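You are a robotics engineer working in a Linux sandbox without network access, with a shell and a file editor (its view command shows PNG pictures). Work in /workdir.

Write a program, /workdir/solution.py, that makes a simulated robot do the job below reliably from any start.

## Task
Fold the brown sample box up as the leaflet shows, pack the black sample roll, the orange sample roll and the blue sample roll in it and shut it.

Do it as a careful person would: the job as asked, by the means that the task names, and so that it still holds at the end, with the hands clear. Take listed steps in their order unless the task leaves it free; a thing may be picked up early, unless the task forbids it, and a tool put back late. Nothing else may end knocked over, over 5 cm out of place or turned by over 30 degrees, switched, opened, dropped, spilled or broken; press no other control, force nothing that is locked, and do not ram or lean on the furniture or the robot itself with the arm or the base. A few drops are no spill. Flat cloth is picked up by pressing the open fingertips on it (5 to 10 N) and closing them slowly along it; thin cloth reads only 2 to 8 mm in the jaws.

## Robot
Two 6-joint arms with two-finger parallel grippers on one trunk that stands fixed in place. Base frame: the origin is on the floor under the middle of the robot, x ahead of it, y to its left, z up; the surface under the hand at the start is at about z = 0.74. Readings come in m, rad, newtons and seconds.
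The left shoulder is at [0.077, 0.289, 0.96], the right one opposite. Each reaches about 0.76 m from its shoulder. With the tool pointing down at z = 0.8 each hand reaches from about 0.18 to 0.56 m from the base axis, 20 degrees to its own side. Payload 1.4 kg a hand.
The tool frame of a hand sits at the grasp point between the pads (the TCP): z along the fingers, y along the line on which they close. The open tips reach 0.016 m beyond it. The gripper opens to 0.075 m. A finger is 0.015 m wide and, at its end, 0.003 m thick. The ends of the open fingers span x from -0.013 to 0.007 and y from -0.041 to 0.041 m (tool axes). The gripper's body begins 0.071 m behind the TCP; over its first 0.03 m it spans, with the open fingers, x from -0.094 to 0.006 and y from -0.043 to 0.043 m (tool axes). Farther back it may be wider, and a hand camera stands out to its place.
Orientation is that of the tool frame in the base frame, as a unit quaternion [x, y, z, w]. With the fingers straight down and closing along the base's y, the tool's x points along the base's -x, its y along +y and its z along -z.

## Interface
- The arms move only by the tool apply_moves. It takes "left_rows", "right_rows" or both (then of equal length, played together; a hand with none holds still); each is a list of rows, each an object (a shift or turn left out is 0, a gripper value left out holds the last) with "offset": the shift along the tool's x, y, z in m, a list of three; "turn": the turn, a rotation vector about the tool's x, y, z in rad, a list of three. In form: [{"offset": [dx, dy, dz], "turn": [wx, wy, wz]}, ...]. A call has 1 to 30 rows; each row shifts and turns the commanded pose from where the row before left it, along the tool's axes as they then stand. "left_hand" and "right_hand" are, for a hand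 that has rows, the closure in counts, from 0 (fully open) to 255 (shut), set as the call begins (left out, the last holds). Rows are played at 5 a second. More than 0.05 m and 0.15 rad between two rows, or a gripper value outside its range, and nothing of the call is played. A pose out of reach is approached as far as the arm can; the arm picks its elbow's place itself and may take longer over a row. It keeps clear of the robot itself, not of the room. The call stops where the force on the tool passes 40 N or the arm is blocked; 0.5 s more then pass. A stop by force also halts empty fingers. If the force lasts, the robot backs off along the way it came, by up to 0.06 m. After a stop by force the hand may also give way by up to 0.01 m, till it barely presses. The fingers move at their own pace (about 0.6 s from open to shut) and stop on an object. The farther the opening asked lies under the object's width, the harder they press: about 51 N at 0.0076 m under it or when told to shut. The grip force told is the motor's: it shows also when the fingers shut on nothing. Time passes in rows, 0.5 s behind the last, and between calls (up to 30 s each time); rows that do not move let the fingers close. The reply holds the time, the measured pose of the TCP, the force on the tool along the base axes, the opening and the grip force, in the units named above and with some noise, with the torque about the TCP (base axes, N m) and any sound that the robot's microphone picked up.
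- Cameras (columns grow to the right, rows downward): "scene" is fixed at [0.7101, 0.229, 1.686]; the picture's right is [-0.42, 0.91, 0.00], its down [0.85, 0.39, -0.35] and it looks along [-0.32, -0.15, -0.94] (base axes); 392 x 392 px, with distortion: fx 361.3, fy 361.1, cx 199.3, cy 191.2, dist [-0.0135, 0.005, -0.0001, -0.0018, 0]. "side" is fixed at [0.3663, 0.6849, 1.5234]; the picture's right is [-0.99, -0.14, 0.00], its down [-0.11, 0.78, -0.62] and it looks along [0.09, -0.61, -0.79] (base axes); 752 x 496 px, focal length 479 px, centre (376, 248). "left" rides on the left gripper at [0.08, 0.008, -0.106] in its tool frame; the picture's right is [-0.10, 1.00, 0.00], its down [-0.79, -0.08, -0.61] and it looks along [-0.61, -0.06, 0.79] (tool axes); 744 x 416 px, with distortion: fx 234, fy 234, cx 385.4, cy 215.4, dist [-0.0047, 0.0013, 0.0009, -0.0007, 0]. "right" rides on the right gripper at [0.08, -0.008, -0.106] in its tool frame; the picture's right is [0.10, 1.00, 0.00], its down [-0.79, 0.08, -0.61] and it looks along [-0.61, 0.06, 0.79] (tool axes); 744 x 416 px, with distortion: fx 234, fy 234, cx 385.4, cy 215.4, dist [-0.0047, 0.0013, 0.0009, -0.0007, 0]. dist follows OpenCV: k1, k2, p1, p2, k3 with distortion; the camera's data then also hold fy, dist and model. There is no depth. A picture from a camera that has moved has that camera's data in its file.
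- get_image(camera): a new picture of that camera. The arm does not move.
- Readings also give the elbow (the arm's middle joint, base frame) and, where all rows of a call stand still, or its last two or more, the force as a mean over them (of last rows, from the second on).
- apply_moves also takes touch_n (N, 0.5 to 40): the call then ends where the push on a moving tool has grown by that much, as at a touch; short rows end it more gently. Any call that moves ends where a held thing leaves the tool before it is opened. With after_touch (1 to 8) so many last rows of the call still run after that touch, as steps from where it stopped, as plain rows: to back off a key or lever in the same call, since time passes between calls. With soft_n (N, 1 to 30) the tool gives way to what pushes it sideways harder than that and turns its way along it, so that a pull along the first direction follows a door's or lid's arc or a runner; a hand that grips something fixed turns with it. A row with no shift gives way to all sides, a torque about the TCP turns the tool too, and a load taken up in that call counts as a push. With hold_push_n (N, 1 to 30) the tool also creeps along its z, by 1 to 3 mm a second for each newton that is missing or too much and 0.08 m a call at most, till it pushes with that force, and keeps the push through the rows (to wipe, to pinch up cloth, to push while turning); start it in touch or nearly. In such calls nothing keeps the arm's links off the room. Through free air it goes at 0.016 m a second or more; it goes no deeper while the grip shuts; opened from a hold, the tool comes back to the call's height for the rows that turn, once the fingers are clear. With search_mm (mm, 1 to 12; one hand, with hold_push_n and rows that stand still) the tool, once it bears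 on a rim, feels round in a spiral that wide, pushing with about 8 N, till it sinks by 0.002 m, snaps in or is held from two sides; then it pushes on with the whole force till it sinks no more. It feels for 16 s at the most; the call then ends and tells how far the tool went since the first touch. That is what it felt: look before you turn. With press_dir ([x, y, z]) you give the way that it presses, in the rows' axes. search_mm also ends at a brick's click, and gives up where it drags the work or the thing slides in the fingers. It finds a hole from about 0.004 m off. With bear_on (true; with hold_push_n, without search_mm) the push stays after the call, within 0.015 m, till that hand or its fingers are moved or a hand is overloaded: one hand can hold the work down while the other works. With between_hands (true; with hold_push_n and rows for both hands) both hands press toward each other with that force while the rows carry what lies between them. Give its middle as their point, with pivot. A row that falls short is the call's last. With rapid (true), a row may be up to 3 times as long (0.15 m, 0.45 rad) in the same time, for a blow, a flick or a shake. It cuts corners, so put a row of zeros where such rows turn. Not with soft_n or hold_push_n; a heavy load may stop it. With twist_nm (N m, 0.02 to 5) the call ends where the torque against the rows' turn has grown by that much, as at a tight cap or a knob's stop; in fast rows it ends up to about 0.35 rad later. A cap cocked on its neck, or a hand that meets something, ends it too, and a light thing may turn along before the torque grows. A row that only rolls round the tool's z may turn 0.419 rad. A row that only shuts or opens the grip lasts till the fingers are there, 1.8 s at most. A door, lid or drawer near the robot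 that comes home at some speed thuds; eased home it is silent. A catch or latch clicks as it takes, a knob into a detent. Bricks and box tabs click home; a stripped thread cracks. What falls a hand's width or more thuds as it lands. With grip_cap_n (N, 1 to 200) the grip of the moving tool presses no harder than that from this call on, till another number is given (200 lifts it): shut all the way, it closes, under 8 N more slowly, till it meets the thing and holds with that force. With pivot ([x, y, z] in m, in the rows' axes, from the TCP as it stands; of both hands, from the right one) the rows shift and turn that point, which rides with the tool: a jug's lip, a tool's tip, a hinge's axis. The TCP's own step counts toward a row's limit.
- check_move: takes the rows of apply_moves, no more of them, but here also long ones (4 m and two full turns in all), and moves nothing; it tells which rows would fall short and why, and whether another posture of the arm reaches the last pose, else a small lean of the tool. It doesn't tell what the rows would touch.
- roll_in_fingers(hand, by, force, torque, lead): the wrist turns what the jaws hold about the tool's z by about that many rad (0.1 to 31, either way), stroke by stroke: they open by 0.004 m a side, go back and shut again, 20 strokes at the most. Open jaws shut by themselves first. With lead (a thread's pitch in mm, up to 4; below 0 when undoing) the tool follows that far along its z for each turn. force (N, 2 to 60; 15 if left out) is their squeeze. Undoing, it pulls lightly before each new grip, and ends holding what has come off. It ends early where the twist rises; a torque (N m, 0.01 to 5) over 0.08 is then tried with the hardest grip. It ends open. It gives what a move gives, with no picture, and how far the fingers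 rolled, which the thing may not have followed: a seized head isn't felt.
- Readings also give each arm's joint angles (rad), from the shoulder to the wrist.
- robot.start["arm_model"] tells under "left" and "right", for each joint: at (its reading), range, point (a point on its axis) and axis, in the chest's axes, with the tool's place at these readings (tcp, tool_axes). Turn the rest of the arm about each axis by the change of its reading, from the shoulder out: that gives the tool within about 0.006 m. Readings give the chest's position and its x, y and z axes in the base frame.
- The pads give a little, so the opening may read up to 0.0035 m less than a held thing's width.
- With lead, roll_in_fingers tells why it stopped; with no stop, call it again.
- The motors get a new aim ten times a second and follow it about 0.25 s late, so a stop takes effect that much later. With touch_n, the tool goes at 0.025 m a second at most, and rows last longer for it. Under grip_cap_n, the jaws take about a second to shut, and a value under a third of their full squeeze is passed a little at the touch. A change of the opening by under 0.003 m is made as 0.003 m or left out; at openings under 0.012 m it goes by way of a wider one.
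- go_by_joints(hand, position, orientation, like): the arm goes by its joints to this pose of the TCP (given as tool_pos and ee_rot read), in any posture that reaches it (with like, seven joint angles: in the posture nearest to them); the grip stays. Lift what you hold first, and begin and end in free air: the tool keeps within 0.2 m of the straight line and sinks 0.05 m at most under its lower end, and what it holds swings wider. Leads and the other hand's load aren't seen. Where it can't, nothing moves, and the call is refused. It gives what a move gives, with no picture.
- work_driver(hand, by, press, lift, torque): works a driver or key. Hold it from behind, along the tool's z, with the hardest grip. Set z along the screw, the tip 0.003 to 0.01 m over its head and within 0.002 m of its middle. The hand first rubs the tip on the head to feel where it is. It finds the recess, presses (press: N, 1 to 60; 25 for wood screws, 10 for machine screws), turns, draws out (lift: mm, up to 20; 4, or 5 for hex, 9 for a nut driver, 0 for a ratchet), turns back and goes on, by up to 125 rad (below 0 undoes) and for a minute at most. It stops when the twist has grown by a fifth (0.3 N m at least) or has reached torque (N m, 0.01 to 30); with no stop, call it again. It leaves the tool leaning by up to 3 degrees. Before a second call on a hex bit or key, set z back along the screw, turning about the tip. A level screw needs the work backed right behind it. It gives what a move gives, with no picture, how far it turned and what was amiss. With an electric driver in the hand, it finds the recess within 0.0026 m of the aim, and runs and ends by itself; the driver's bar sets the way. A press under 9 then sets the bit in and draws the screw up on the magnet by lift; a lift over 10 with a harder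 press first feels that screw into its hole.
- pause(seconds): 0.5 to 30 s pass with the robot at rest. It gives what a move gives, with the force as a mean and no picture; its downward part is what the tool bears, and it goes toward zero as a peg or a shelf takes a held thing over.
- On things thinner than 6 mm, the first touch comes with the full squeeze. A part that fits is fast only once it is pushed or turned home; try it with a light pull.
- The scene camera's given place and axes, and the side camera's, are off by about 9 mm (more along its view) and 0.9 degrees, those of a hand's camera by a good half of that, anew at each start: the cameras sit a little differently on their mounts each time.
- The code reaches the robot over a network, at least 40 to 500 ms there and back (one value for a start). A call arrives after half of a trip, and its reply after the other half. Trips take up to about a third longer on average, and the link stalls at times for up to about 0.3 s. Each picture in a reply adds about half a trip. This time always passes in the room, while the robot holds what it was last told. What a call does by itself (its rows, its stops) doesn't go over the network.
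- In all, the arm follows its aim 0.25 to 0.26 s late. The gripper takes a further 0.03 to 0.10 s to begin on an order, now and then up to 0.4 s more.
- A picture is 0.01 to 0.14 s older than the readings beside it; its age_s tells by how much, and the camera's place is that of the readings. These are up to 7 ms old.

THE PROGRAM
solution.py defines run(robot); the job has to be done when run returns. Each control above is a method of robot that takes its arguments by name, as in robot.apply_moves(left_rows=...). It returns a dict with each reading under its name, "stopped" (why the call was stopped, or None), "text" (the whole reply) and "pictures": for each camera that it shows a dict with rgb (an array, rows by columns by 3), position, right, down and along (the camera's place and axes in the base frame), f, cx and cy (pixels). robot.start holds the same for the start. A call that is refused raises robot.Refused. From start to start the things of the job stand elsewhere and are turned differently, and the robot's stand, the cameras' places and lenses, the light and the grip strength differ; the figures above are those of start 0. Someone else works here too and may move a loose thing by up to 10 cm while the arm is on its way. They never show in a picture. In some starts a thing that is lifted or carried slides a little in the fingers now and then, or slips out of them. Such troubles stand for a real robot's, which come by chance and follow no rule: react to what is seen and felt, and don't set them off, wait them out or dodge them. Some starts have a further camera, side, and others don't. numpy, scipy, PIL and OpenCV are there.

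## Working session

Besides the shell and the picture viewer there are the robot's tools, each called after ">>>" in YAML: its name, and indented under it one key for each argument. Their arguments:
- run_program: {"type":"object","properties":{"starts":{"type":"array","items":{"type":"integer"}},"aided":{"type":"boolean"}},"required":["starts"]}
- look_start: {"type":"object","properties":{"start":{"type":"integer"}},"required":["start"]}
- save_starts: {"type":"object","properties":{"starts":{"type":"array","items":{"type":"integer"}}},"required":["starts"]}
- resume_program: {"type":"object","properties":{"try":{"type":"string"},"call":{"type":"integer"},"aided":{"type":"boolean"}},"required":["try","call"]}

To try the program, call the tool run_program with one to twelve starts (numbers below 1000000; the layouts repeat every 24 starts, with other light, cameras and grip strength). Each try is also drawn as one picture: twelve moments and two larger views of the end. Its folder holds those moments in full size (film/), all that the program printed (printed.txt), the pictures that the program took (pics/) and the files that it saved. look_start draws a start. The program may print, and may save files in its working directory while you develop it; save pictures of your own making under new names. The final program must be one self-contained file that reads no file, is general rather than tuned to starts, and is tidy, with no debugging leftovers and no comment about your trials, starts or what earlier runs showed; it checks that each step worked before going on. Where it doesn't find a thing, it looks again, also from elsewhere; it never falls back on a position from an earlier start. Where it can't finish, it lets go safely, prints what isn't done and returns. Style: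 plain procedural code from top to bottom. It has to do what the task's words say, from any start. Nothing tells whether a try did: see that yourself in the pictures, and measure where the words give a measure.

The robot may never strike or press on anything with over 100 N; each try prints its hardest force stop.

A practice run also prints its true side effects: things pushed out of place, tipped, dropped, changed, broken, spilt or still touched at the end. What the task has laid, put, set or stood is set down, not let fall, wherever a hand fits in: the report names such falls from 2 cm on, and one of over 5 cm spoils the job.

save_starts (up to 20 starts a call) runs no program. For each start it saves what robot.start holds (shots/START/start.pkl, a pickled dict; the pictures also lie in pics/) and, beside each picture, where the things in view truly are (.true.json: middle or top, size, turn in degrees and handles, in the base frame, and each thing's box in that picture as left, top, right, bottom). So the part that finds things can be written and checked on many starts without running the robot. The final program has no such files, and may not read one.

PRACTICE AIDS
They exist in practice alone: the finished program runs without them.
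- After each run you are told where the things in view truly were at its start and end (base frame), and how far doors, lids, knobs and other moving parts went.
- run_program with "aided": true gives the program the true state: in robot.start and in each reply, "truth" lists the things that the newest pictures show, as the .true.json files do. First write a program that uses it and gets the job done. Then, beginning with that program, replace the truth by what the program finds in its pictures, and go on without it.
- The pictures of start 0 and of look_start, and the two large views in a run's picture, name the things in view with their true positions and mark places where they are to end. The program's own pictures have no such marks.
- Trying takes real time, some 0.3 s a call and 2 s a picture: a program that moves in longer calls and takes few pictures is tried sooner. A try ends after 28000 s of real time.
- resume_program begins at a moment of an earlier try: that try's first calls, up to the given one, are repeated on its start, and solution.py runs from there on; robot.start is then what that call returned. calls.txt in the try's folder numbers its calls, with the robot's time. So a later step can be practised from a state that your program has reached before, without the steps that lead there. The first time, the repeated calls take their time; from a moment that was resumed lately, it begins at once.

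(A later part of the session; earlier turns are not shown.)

```bash
cd /workdir; ls; ls exp tools; wc -l exp/*.py
```

```text
__pycache__
exp
log.pkl
mk
pics
runs
shots
solution.py
start0
tools
v
exp:
e1.py
e2.py
e3.py
e4.py
e5.py
e6.py
e7.py
fold.py
hand.py
lib.py
see.py
side.py
turn.py
two.py

tools:
L.py
cam.py
dry.py
geom.py
kin.py
kin0.py
lg.py
map.py
mont.py
poses.json
probe.py
r2.py
reachC.py
rect.py
summ.py
top.py
true.py
   24 exp/e1.py
   23 exp/e2.py
   19 exp/e3.py
    9 exp/e4.py
   11 exp/e5.py
   20 exp/e6.py
    6 exp/e7.py
   53 exp/fold.py
   28 exp/hand.py
  132 exp/lib.py
  139 exp/see.py
    6 exp/side.py
   71 exp/turn.py
   51 exp/two.py
  592 total
```

```bash
cd /workdir; cat exp/lib.py exp/see.py exp/hand.py
```

```text
import numpy as np, cv2, time
from scipy.spatial.transform import Rotation as Rot
np.set_printoptions(precision=4,suppress=True,linewidth=200)
T0=np.diag([-1.,1,-1]); Z0=0.74
def Rx(a): c,s=np.cos(a),np.sin(a); return np.array([[1,0,0],[0,c,-s],[0,s,c]])
def Ry(a): c,s=np.cos(a),np.sin(a); return np.array([[c,0,s],[0,1,0],[-s,0,c]])
def Rz(a): c,s=np.cos(a),np.sin(a); return np.array([[c,-s,0],[s,c,0],[0,0,1]])
rad=np.radians
def ori(yaw,pitch=0,roll=0):
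    "yaw: where the camera looks; pitch>0: tip leads away from the camera; roll>0: tip leads to tool +y"
    return Rz(rad(yaw))@Rx(rad(roll))@Ry(-rad(pitch))@T0
G={'cmd':{},'r':None,'robot':None,'th':{}}
SH={'left side':'LS','right side':'RS','left front ear':'LFE','right front ear':'RFE','left back ear':'LBE','right back ear':'RBE','front wall':'FW','wall top':'WT','inner wall':'IW','back wall':'BW','lid':'LID','lid flap':'FL','left lid wing':'LW','right lid wing':'RW'}
def note(r):
    if 'left_tool_pos' in r:
        G['r']=r
        import pickle
        with open('log.pkl','ab') as f: pickle.dump(({k:v for k,v in r.items() if k!='pictures'},dict(G['cmd'])),f)
    tr=r.get('truth')
    if tr:
        tr=tr['things'] if isinstance(tr,dict) else tr
        G['now']={t['name'].replace('brown sample box','').strip():t for t in tr}
        G['th'].update(G['now'])
    return r
def init(robot):
    G['robot']=robot; note(robot.start)
    for h in ('left','right'): G['cmd'][h]=meas(h)
def meas(h):
    r=G['r']; return np.array(r[h+'_tool_pos']),Rot.from_quat(r[h+'_ee_rot']).as_matrix()
def boxpose():
    th=G['th']; c=np.array(th['']['centre'][:2]); a=rad(th['']['yaw'])
    return np.r_[c,Z0],Rz(a)
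def setbox(): G['B']=boxpose()
def tobase(p,R,tip):
    c,B=G['B']; R=B@R; return c+B@np.array(p,float)-R@np.array(tip,float),R
TIP=(0,0,0.016)
def W(p,R,tip=TIP): return tobase(p,R,tip)
def status(tag,hands=('left','right')):
    r=G['r']; c,B=G['B']; s=f"{tag:10s} t{r['t']:.0f} "
    for h in hands:
        p,R=meas(h); e=B.T@(p-G['cmd'][h][0]); q=B.T@(p+R@np.array(TIP)-c)
        s+=f"{h[0].upper()}{np.round(q*1000).astype(int).tolist()} e{np.round(e*1000).astype(int).tolist()} F{np.round(B.T@r[h+'_contact_force']).astype(int).tolist()} "
    n=G.get('now',{})
    s+=' '.join(f"{SH[k]}{n[k]['now']:.0f}" for k in SH if k in n and abs(n[k]['now'])>0.6)
    if '' in n: s+=f" box{np.round(B.T@(np.array(n['']['centre'])-c)*1000).astype(int).tolist()},{n['']['yaw']:.0f},{n['']['tilt']}"
    if r['stopped']: s+=' STOP '+str(r['stopped'])[:90]
    for l in r['text'].split('\n'):
        if 'sound' in l or 'hear' in l: s+=' '+l
    print(s.replace(', ',','))
def go(h,pose):
    G['cmd'][h]=pose
    r=note(G['robot'].go_by_joints(hand=h,position=pose[0].tolist(),orientation=Rot.from_matrix(pose[1]).as_quat().tolist())); G['cmd'][h]=pose; return r
def move(left=None,right=None,step=0.03,ang=0.14,grip={},**kw):
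    paths={h:(w if isinstance(w,list) else [w]) for h,w in (('left',left),('right',right)) if w is not None}
    n=max(len(w) for w in paths.values()); rows={h:[] for h in paths}
    for i in range(n):
        seg={h:(G['cmd'][h],w[min(i,len(w)-1)]) for h,w in paths.items()}
        k=max(int(np.ceil(max(np.linalg.norm(b[0]-a[0])/step,Rot.from_matrix(a[1].T@b[1]).magnitude()/ang,1e-6))) for a,b in seg.values())
        for h,(a,b) in seg.items():
            w=Rot.from_matrix(a[1].T@b[1]).as_rotvec()/k; R=a[1]
            for j in range(k):
                rows[h].append({'offset':(R.T@(b[0]-a[0])/k).tolist(),'turn':w.tolist()}); R=R@Rot.from_rotvec(w).as_matrix()
            G['cmd'][h]=b
            q,mg,rc=ik(h,*b)
            if mg<0.02 or rc<0.002: raise RuntimeError(f'{h} limit {q.round(2)} {mg:.2f} {rc:.3f}')
    m=len(next(iter(rows.values())))
    for i in range(0,m,30):
        a={h+'_rows':rows[h][i:i+30] for h in rows}; a.update({h+'_hand':v for h,v in grip.items()})
        r=note(G['robot'].apply_moves(**a,**kw))
        ex=[l for l in r['text'].split('\n') if not l.startswith(('left_','right_','chest','t:','stopped')) and 'allow a turn' not in l and 'stops so far' not in l]
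        if ex: print('   |',' / '.join(ex)[:300])
        if 'out of reach' in r['text']:
            for h in rows: G['cmd'][h]=meas(h)
        if r['stopped']:
            if 'as much as' not in r['stopped']: print('STOPPED',r['stopped'][:75])
            for h in rows: G['cmd'][h]=meas(h)
            break
    return r
def grip(h,v,**kw): return note(G['robot'].apply_moves(**{h+'_rows':[{}],h+'_hand':v},**kw))
def pic(c): return note(G['robot'].get_image(camera=c))
def pause(s): return note(G['robot'].pause(seconds=s))
def extra(r): 
    print('   |',' / '.join(l for l in r['text'].split('\n') if not l.startswith(('left_','right_','chest','t:')))[:400])
def tipnow(h,tip=TIP):
    c,B=G['B']; p,R=meas(h); return B.T@(p+R@np.array(tip)-c)
def touch(h,d=(0,0,-0.03),n=3):
    p,R=G['cmd'][h]; return move(**{h:(p+G['B'][1]@np.array(d),R)},step=0.002,touch_n=n)

LO=np.array([-2.583,-1.536,0,0.035,-1.536,0.035,-2.059]);HI=np.array([3.019,2.059,0,3.054,1.536,3.107,2.059])
def ik(hand,p,R):
    s=1 if hand=='left' else -1
    W=np.asarray(p)+R@np.array([-0.044,0,-0.1663])-np.array([0.06,0.3*s,0.96])
    az=np.arctan2(W[1],W[0])
    M=Rz(-az)@R@T0
    a=np.arcsin(np.clip(-M[1,2],-1,1)); th=np.arctan2(M[0,2],M[2,2]); g=np.arctan2(M[1,0],M[1,1])
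    r=np.hypot(W[0],W[1])-0.02+0.074*np.sin(th); z=W[2]+0.074*np.cos(th)
    d=np.hypot(r,z); L1=0.264; L2=np.hypot(0.245,0.06)
    c=(L1*L1+d*d-L2*L2)/(2*L1*d)
    q1=np.arctan2(r,z)-np.arccos(np.clip(c,-1,1))
    er,ez=r-L1*np.sin(q1),z-L1*np.cos(q1)
    f=np.arctan2(-ez,er)+np.arctan2(0.06,0.245)
    q=np.array([-s*az,q1,0,f-q1+np.pi/2,th-f+np.pi/2,s*a+np.pi/2,s*g])
    m=np.delete(np.minimum(q-LO,HI-q),2).min()
    return q,m,L1+L2-d
def fk(hand,q):
    s=1 if hand=='left' else -1
    R=Rz(-s*q[0]); p=np.array([0.06,0.3*s,0.96])+R@[0.02,0,0]; pts=[p]
    R=R@Ry(q[1]); p=p+R@[0,0,0.264]; pts.append(p)
    R=R@Ry(q[3]-np.pi/2); p=p+R@[0.245,0,0.06]; pts.append(p)
    R=R@Ry(q[4]-np.pi/2); p=p+R@[0,0,-0.074]; pts.append(p)
    R=R@Rx(s*(q[5]-np.pi/2))@Rz(s*q[6])@T0
    return p+R@[0.044,0,0.1663],R,pts
def jac(hand,q):
    p,R,_=fk(hand,q); J=np.zeros((6,6))
    for c,j in enumerate((0,1,3,4,5,6)):
        d=np.array(q,float); d[j]+=1e-6; p2,R2,_=fk(hand,d)
        J[:3,c]=(p2-p)/1e-6; J[3:,c]=Rot.from_matrix(R2@R.T).as_rotvec()/1e-6
    return J

KJ=np.array([80,80,80,10,10,10.]); JI=[0,1,3,4,5,6]
def loaded(h,pose,F,at=TIP,M=(0,0,0)):
    "command that makes the tool, standing at pose, push with F (box axes) at tool point at"
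    p,R=pose; B=G['B'][1]; F=B@np.array(F,float); q=ik(h,p,R)[0]; J=jac(h,q)
    q[JI]+=J.T@np.r_[F,np.cross(R@np.array(at),F)+B@np.array(M,float)]/KJ
    return fk(h,q)[:2]
def force(h,at=TIP):
    "push of the tool from the joints' lag"
    q=ik(h,*meas(h))[0]; qc=ik(h,*G['cmd'][h])[0]
    w=np.linalg.solve(jac(h,q).T,KJ*(qc-q)[JI]); B=G['B'][1]
    return B.T@w[:3]
def ang(k):
    return [t['now'] for n,t in G['th'].items() if SH.get(n)==k][0]

# ---------------------------------------------------------------- model of the box
CARD=0.003
def mirrored(pts): return [(-u,v) for u,v in pts[::-1]]
def across(pts): return pts+mirrored(pts)
SIDE=[(.0815,-.0832),(.1198,-.0832),(.1198,.0832),(.0815,.0832)]
FEAR=[(.085,-.0832),(.085,-.1325),(.1085,-.1325),(.118,-.114),(.118,-.0832)]
BEAR=[(.118,.0832),(.118,.109),(.1085,.1285),(.085,.1285),(.085,.0832)]
WING=[(.077,.1295),(.085,.132),(.093,.138),(.1015,.1505),(.107,.164),(.107,.2697),(.077,.280)]
TAB=[(.029,-.169),(.029,-.172),(.061,-.172),(.061,-.169)]
# name: parent, point on the hinge, hinge axis, convex pieces
PANELS={'floor':(None,None,None,[across([(.0815,-.0866),(.0815,.0866)])]),
 'RS':('floor',(.0815,0),(0,-1),[SIDE]),'LS':('floor',(-.0815,0),(0,1),[mirrored(SIDE)]),
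 'RFE':('RS',(0,-.0832),(-1,0),[FEAR]),'LFE':('LS',(0,-.0832),(-1,0),[mirrored(FEAR)]),
 'RBE':('RS',(0,.0832),(1,0),[BEAR]),'LBE':('LS',(0,.0832),(1,0),[mirrored(BEAR)]),
 'FW':('floor',(0,-.0866),(-1,0),[across([(.083,-.1247),(.083,-.0866)])]),
 'WT':('FW',(0,-.1247),(-1,0),[across([(.080,-.1315),(.080,-.1247)])]),
 'IW':('WT',(0,-.1315),(-1,0),[across([(.076,-.169),(.079,-.1315)]),TAB,mirrored(TAB)]),
 'BW':('floor',(0,.0866),(1,0),[across([(.0815,.0866),(.0815,.1244)])]),
 'LID':('BW',(0,.1244),(1,0),[across([(.077,.1244),(.077,.2875)])]),
 'FL':('LID',(0,.2875),(1,0),[across([(.072,.2875),(.061,.3175)])]),
 'RW':('LID',(.077,0),(0,-1),[WING]),'LW':('LID',(-.077,0),(0,1),[mirrored(WING)])}
def frames(A):
    F={}
    for k,(par,pt,ax,_) in PANELS.items():
        if par is None: F[k]=(np.zeros(3),np.eye(3)); continue
        c=np.array([*pt,CARD/2]); R=(Rx(rad(A.get(k,0))*ax[0]) if ax[0] else Ry(rad(A.get(k,0))*ax[1])); p0,R0=F[par]
        F[k]=(p0+R0@(c-R@c),R0@R)
    return F
def at(A,k,p): o,R=frames(A)[k]; return o+np.asarray(p)@R.T
def rim_points():
    out={}
    for k,(_,_,_,pieces) in PANELS.items():
        P=[];D=[]
        for poly in pieces:
            poly=np.array(poly)
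            for a,b in zip(poly,np.roll(poly,-1,0)):
                L=np.linalg.norm(b-a); n=int(L/0.005)
                for t in (np.arange(n)+.5)/max(n,1):
                    for z in (0,CARD): P.append([*(a+t*(b-a)),z]); D.append([*((b-a)/L),0])
        out[k]=(np.array(P),np.array(D))
    return out
RIM=rim_points()
def project(cam,X):
    d=np.asarray(X)-cam['position']; z=np.maximum(d@cam['along'],0.01); x=d@cam['right']/z; y=d@cam['down']/z
    k=cam.get('dist',np.zeros(5)); r2=np.minimum(x*x+y*y,4); f=1+k[0]*r2+k[1]*r2*r2
    return np.stack([cam['f']*(x*f+2*k[2]*x*y+k[3]*(r2+2*x*x))+cam['cx'],cam.get('fy',cam['f'])*(y*f+k[2]*(r2+2*y*y)+2*k[3]*x*y)+cam['cy']],-1)
def ray(cam,px):
    K=np.array([[cam['f'],0,cam['cx']],[0,cam.get('fy',cam['f']),cam['cy']],[0,0,1.]])
    n=cv2.undistortPoints(np.array(px,float).reshape(-1,1,2),K,np.array(cam.get('dist',np.zeros(5)),float)).reshape(-1,2)
    return n[:,:1]*cam['right']+n[:,1:]*cam['down']+cam['along']
def fill(mask,cam,X,val=1,k=1):
    X=np.asarray(X); z=(X-cam['position'])@cam['along']-0.015
    if z.max()<=0: return
    if z.min()<0: X=np.array([a for a,s in zip(X,z) if s>0]+[a+(b-a)*s/(s-t) for a,s in zip(X,z) if s>0 for b,t in zip(X,z) if t<=0])
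    q=(project(cam,X)+.5)*k-.5
    cv2.fillConvexPoly(mask,cv2.convexHull(np.clip(q*16,-3e5,3e5).astype(np.int32)),val,shift=4)
def silhouette(cam,box,A,k=1,names=PANELS):
    h,w=cam['rgb'].shape[:2]; m=np.zeros((h*k,w*k),np.uint8); F=frames(A)
    for n in names:
        o,R=F[n]
        for poly in PANELS[n][3]: fill(m,cam,box[0]+(o+np.array([(u,v,z) for u,v in poly for z in (0,CARD)])@R.T)@box[1].T,1,k)
    return m
def sample(im,q): return cv2.remap(im,q[...,0].astype(np.float32),q[...,1].astype(np.float32),cv2.INTER_LINEAR,borderMode=cv2.BORDER_CONSTANT)
def colours(cam,white=(1,1,1)):
    im=cv2.GaussianBlur(cam['rgb'].astype(np.float32),(0,0),0.8)/np.float32(white)+2
    a=np.log(im[...,0]/im[...,1]); b=np.log(im[...,1]/im[...,2]); v=im.mean(2)
    card=np.clip((a-.03)/.08,0,1)*np.clip((b-.08)/.08,0,1)*np.clip((v-35)/15,0,1)*np.clip((.45-a)/.1,0,1)
    green=np.clip((-a-.05)/.08,0,1)*np.clip((b+.05)/.08,0,1)
    return card,green,im[...,0]-im[...,1]
def moved(box,A,free,x):
    return (box[0]+x[:3],Rot.from_rotvec(x[3:6]).as_matrix()@box[1]),{**A,**{k:A.get(k,0)+np.degrees(t) for k,t in zip(free,x[6:])}}
def fit(views,box,A,free={},sd=(.02,.02,.02,.08,.08,.1),reach=(40,25,14,8,5,4,3),dbg=None):
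    "views: (camera, card, green, redness, hidden); free: hinge -> doubt in degrees"
    x=np.zeros(6+len(free)); prior=np.diag(1/np.r_[sd,rad(list(free.values()))])
    def points(x,sel):
        b,a=moved(box,A,free,x); F=frames(a)
        return b[0]+np.vstack([F[k][0]+RIM[k][0]@F[k][1].T for k in PANELS])[sel]@b[1].T
    for L in reach:
        b,a=moved(box,A,free,x); F=frames(a); X=points(x,slice(None)); D=np.vstack([RIM[k][1]@F[k][1].T for k in PANELS])@b[1].T
        obs=[]; tried=0
        for cam,card,green,red,hidden in views:
            m=silhouette(cam,b,a,2).astype(np.float32); q=project(cam,X); t=project(cam,X+D*.001)-q; ln=np.linalg.norm(t,axis=1); n=t[:,::-1]*[1,-1]/(ln[:,None]+1e-9)
            s=sample(m,2*(q[:,None]+np.array([-2.5,-.9,.9,2.5])[:,None]*n[:,None])+.5)
            fwd=(s[:,0]>.9)&(s[:,1]>.9)&(s[:,2:].sum(1)<.3); bwd=(s[:,3]>.9)&(s[:,2]>.9)&(s[:,:2].sum(1)<.3); n[bwd]*=-1
            h,w=card.shape
            ok=(fwd|bwd)&((X-cam['position'])@cam['along']>.03)&(q>3).all(1)&(q<[w-4,h-4]).all(1)&(ln>.08)&(sample(hidden,q[:,None])[:,0]<.5)
            i=np.flatnonzero(ok); tried+=len(i)
            if not len(i): continue
            o=np.arange(-L-4,L+5); line=q[i,None]+o[:,None]*n[i,None]; free_=1-sample(hidden,line)
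            c=sample(card,line)*free_; g=sample(green,line)*free_; r=sample(red,line)
            sc=(c[:,:-8]+c[:,1:-7]+c[:,2:-6])*(g[:,6:-2]+g[:,7:-1]+g[:,8:])/9; grad=r[:,3:-5]-r[:,5:-3]
            val=np.where(sc>.3,grad*(1-.4*np.abs(o[4:-4])/L),0); j=val.argmax(1); k=np.arange(len(i)); good=val[k,j]>0
            gr=np.maximum(r[:,:-2]-r[:,2:],0)[k[:,None],j[:,None]+np.arange(1,6)]**2+1e-9
            d=o[j+4]+(gr*np.arange(-2,3)).sum(1)/gr.sum(1)
            i,d=i[good],d[good]; obs.append((cam,i,n[i],q[i]+d[:,None]*n[i],np.minimum(1,np.sqrt(ln[i]*5/4))))
        found=sum(len(o[1]) for o in obs)
        if found<12: return None
        def res(x):
            X=points(x,slice(None)); return np.concatenate([((project(cam,X[i])-e)*n).sum(1) for cam,i,n,e,_ in obs])
        w0=np.concatenate([o[4] for o in obs]); r=res(x); J=np.array([(res(x+d*1e-5)-r)/1e-5 for d in np.eye(len(x))]).T; dx=np.zeros(len(x))
        for c in (L,L/2,L/4,L/4):
            w=w0/np.sqrt(1+((r+J@dx)/c)**2)/(L/2)
            H=np.vstack([J*w[:,None],prior]); dx=np.linalg.lstsq(H,-np.r_[r*w,prior@x],rcond=None)[0]
        x=x+dx; r=r+J@dx
    b,a=moved(box,A,free,x)
    if dbg is not None: dbg+=obs
    return {'box':b,'A':a,'found':int((np.abs(r)<1.5).sum()),'tried':tried,'rms':float(np.sqrt(np.mean(np.minimum(r*r,4)))),'sd':np.sqrt(np.diag(np.linalg.inv(H.T@H)))}
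# ---------------------------------------------------------------- the gripper in its own camera
FINGER=[(.006,0,.016),(-.005,0,.016),(.006,.0025,.016),(-.005,.0025,.016),(.007,.008,-.014),(.008,.026,-.056),(.008,0,-.056),(-.052,0,-.032),(-.052,.012,-.032),(-.052,.026,-.056),(-.052,0,-.056)]
BODY=[(x,y,z) for x in (-.094,.008) for y in (-.045,.045) for z in (-.067,-.16)]
def gripper_mask(cam,pose,w,grow=3):
    m=np.zeros(cam['rgb'].shape[:2],np.uint8); p,R=pose
    for s in (1,-1): fill(m,cam,p+np.array([(x,s*(y+w/2),z) for x,y,z in FINGER])@R.T)
    fill(m,cam,p+np.array(BODY)@R.T)
    return cv2.dilate(m,np.ones((2*grow+1,)*2,np.uint8)) if grow else m
MOUNT={h:(np.array([.08,.008*s,-.106]),Rot.from_matrix(np.array([[-.1*s,1,0],[-.79,-.08*s,-.61],[-.609,-.06*s,.791]]).T).as_matrix()) for h,s in (('left',1),('right',-1))}
def toolof(h,cam):
    R=Rot.from_matrix(np.array([cam['right'],cam['down'],cam['along']]).T@MOUNT[h][1].T).as_matrix()
    return cam['position']-R@MOUNT[h][0],R
def find_tips(cam,pose,w):
    "shift of the fingers (tool axes) against where the camera's given place puts them, and the camera's white"
    p,R=pose; im=cam['rgb'].astype(np.float32)
    core=cv2.erode(gripper_mask(cam,pose,w,0),np.ones((25,25),np.uint8))>0; grey=np.median(im[core],0); white=grey/grey.mean()
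    im=cv2.GaussianBlur(im/white,(0,0),0.6); light=im.mean(2)+(im.max(2)-im.min(2)); logl=np.log(light+5)
    edge=[((.006,.00255+.181*t,.016-t),(0,.181,-1),(0,1,0)) for t in np.arange(.002,.026,.0015)]+[((x,0,.0159),(1,0,0),(0,-1,0)) for x in np.arange(-.0035,.0045,.001)]
    edge+=[((-.0045-t,0,.016-t),(1,0,1),(0,-1,0)) for t in np.arange(.002,.014,.0015)]+[((.006,y,.016),(0,1,0),(1,0,1)) for y in (.001,.0013,.0016)]
    X,D,O=[np.vstack([np.array([e[k] for e in edge])*[1,s,1]+(k==0)*np.array([0,s*w/2,0]) for s in (1,-1)]) for k in range(3)]
    to_px=lambda X:project(cam,p+X@R.T)
    q=to_px(X); n=(to_px(X+D*1e-3)-q)[:,::-1]*[1,-1]; n/=np.linalg.norm(n,axis=1)[:,None]; n*=np.sign(((to_px(X+O*1e-3)-q)*n).sum(1))[:,None]
    grid=np.stack(np.meshgrid(*[np.arange(-.015,.0151,.0012)]*3),-1).reshape(-1,1,3); q=to_px(X[::2]+grid)
    d=grid[np.clip(sample(logl,q+2*n[::2])-sample(logl,q-2*n[::2]),-.5,.5).mean(1).argmax(),0]
    for L in (4,2.5,2):
        q=to_px(X+d); o=np.arange(-L-1,L+1.01,.25); g=sample(light,q[:,None]+o[:,None]*n[:,None]); g=np.maximum(g[:,8:]-g[:,:-8],0)
        g=np.maximum(g-.6*g.max(1)[:,None],0)+1e-9; r=(g*o[4:-4]).sum(1)/g.sum(1)
        J=np.array([((to_px(X+d+e*1e-4)-q)*n).sum(1)/1e-4 for e in np.eye(3)]).T; step=np.zeros(3)
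        for _ in range(4): wt=1/np.sqrt(1+((r-J@step)/.4)**2); step=np.linalg.lstsq(J*wt[:,None],r*wt,rcond=None)[0]
        d=d+step
    return d,white,float(np.percentile(np.abs(r-J@step),80))

G['Bh']={}; G['cal']={}; G['A']={}
def ypr(R):
    M=R@T0; return np.degrees([np.arctan2(-M[0,1],M[1,1]),-np.arctan2(-M[2,0],M[2,2]),np.arcsin(M[2,1])])
def truthA(): return {SH[k]:t['now'] for k,t in G['th'].items() if k in SH}
def look(h,free={},say=True):
    cam=pic(h)['pictures'][h]; po=toolof(h,cam); w=op(h)
    if h not in G['cal']:
        c=find_tips(cam,po,w); print('tips',h,c[0]*1000,c[2])
        if c[2]<0.6: G['cal'][h]=c
    d,white=G['cal'][h][:2] if h in G['cal'] else c[:2]
    f=fit([(cam,*colours(cam,white),gripper_mask(cam,(po[0]+po[1]@d,po[1]),w).astype(np.float32))],boxpose(),truthA(),free)
    if f is None: print('no fit'); return
    G['Bh'][h]=f['box']
    if say: print('   see',h[0],'w%.1f'%(w*1000),*[(tipat(h,(0,s*w/2,.016))*1000).round(1) for s in (-1,1)],ypr(f['box'][1].T@po[1]).round(1),f['found'],f['tried'],{k:round(f['A'][k],1) for k in free})
    return f
def dtip(h): return G['cal'][h][0] if h in G['cal'] else np.zeros(3)
def tipat(h,tip=TIP):
    c,B=G['Bh'].get(h,G['B']); p,R=meas(h); return B.T@(p+R@(np.array(tip)+dtip(h))-c)
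def H(h,p,R,tip=TIP,F=None,at=None):
    c,B=G['Bh'].get(h,G['B']); R=B@R; pose=(c+B@np.array(p,float)-R@(np.array(tip,float)+dtip(h)),R)
    return pose if F is None else loaded(h,pose,F,tip if at is None else at)
def mv(h,w,**kw): return move(**{h:w},**kw)
def counts(w): return int(np.clip(round(255*(1-w/0.075)),0,255))
def hold(h,v,n=3,**kw): return move(**{h:[G['cmd'][h]]*n},grip={h:v},**kw)
def op(h): return G['r'][h+'_opening']
def calibrate(h,yaw=0):
    setbox(); go(h,W((0,0.0,0.08),ori(yaw,20 if h=='right' else 0))); look(h)
```

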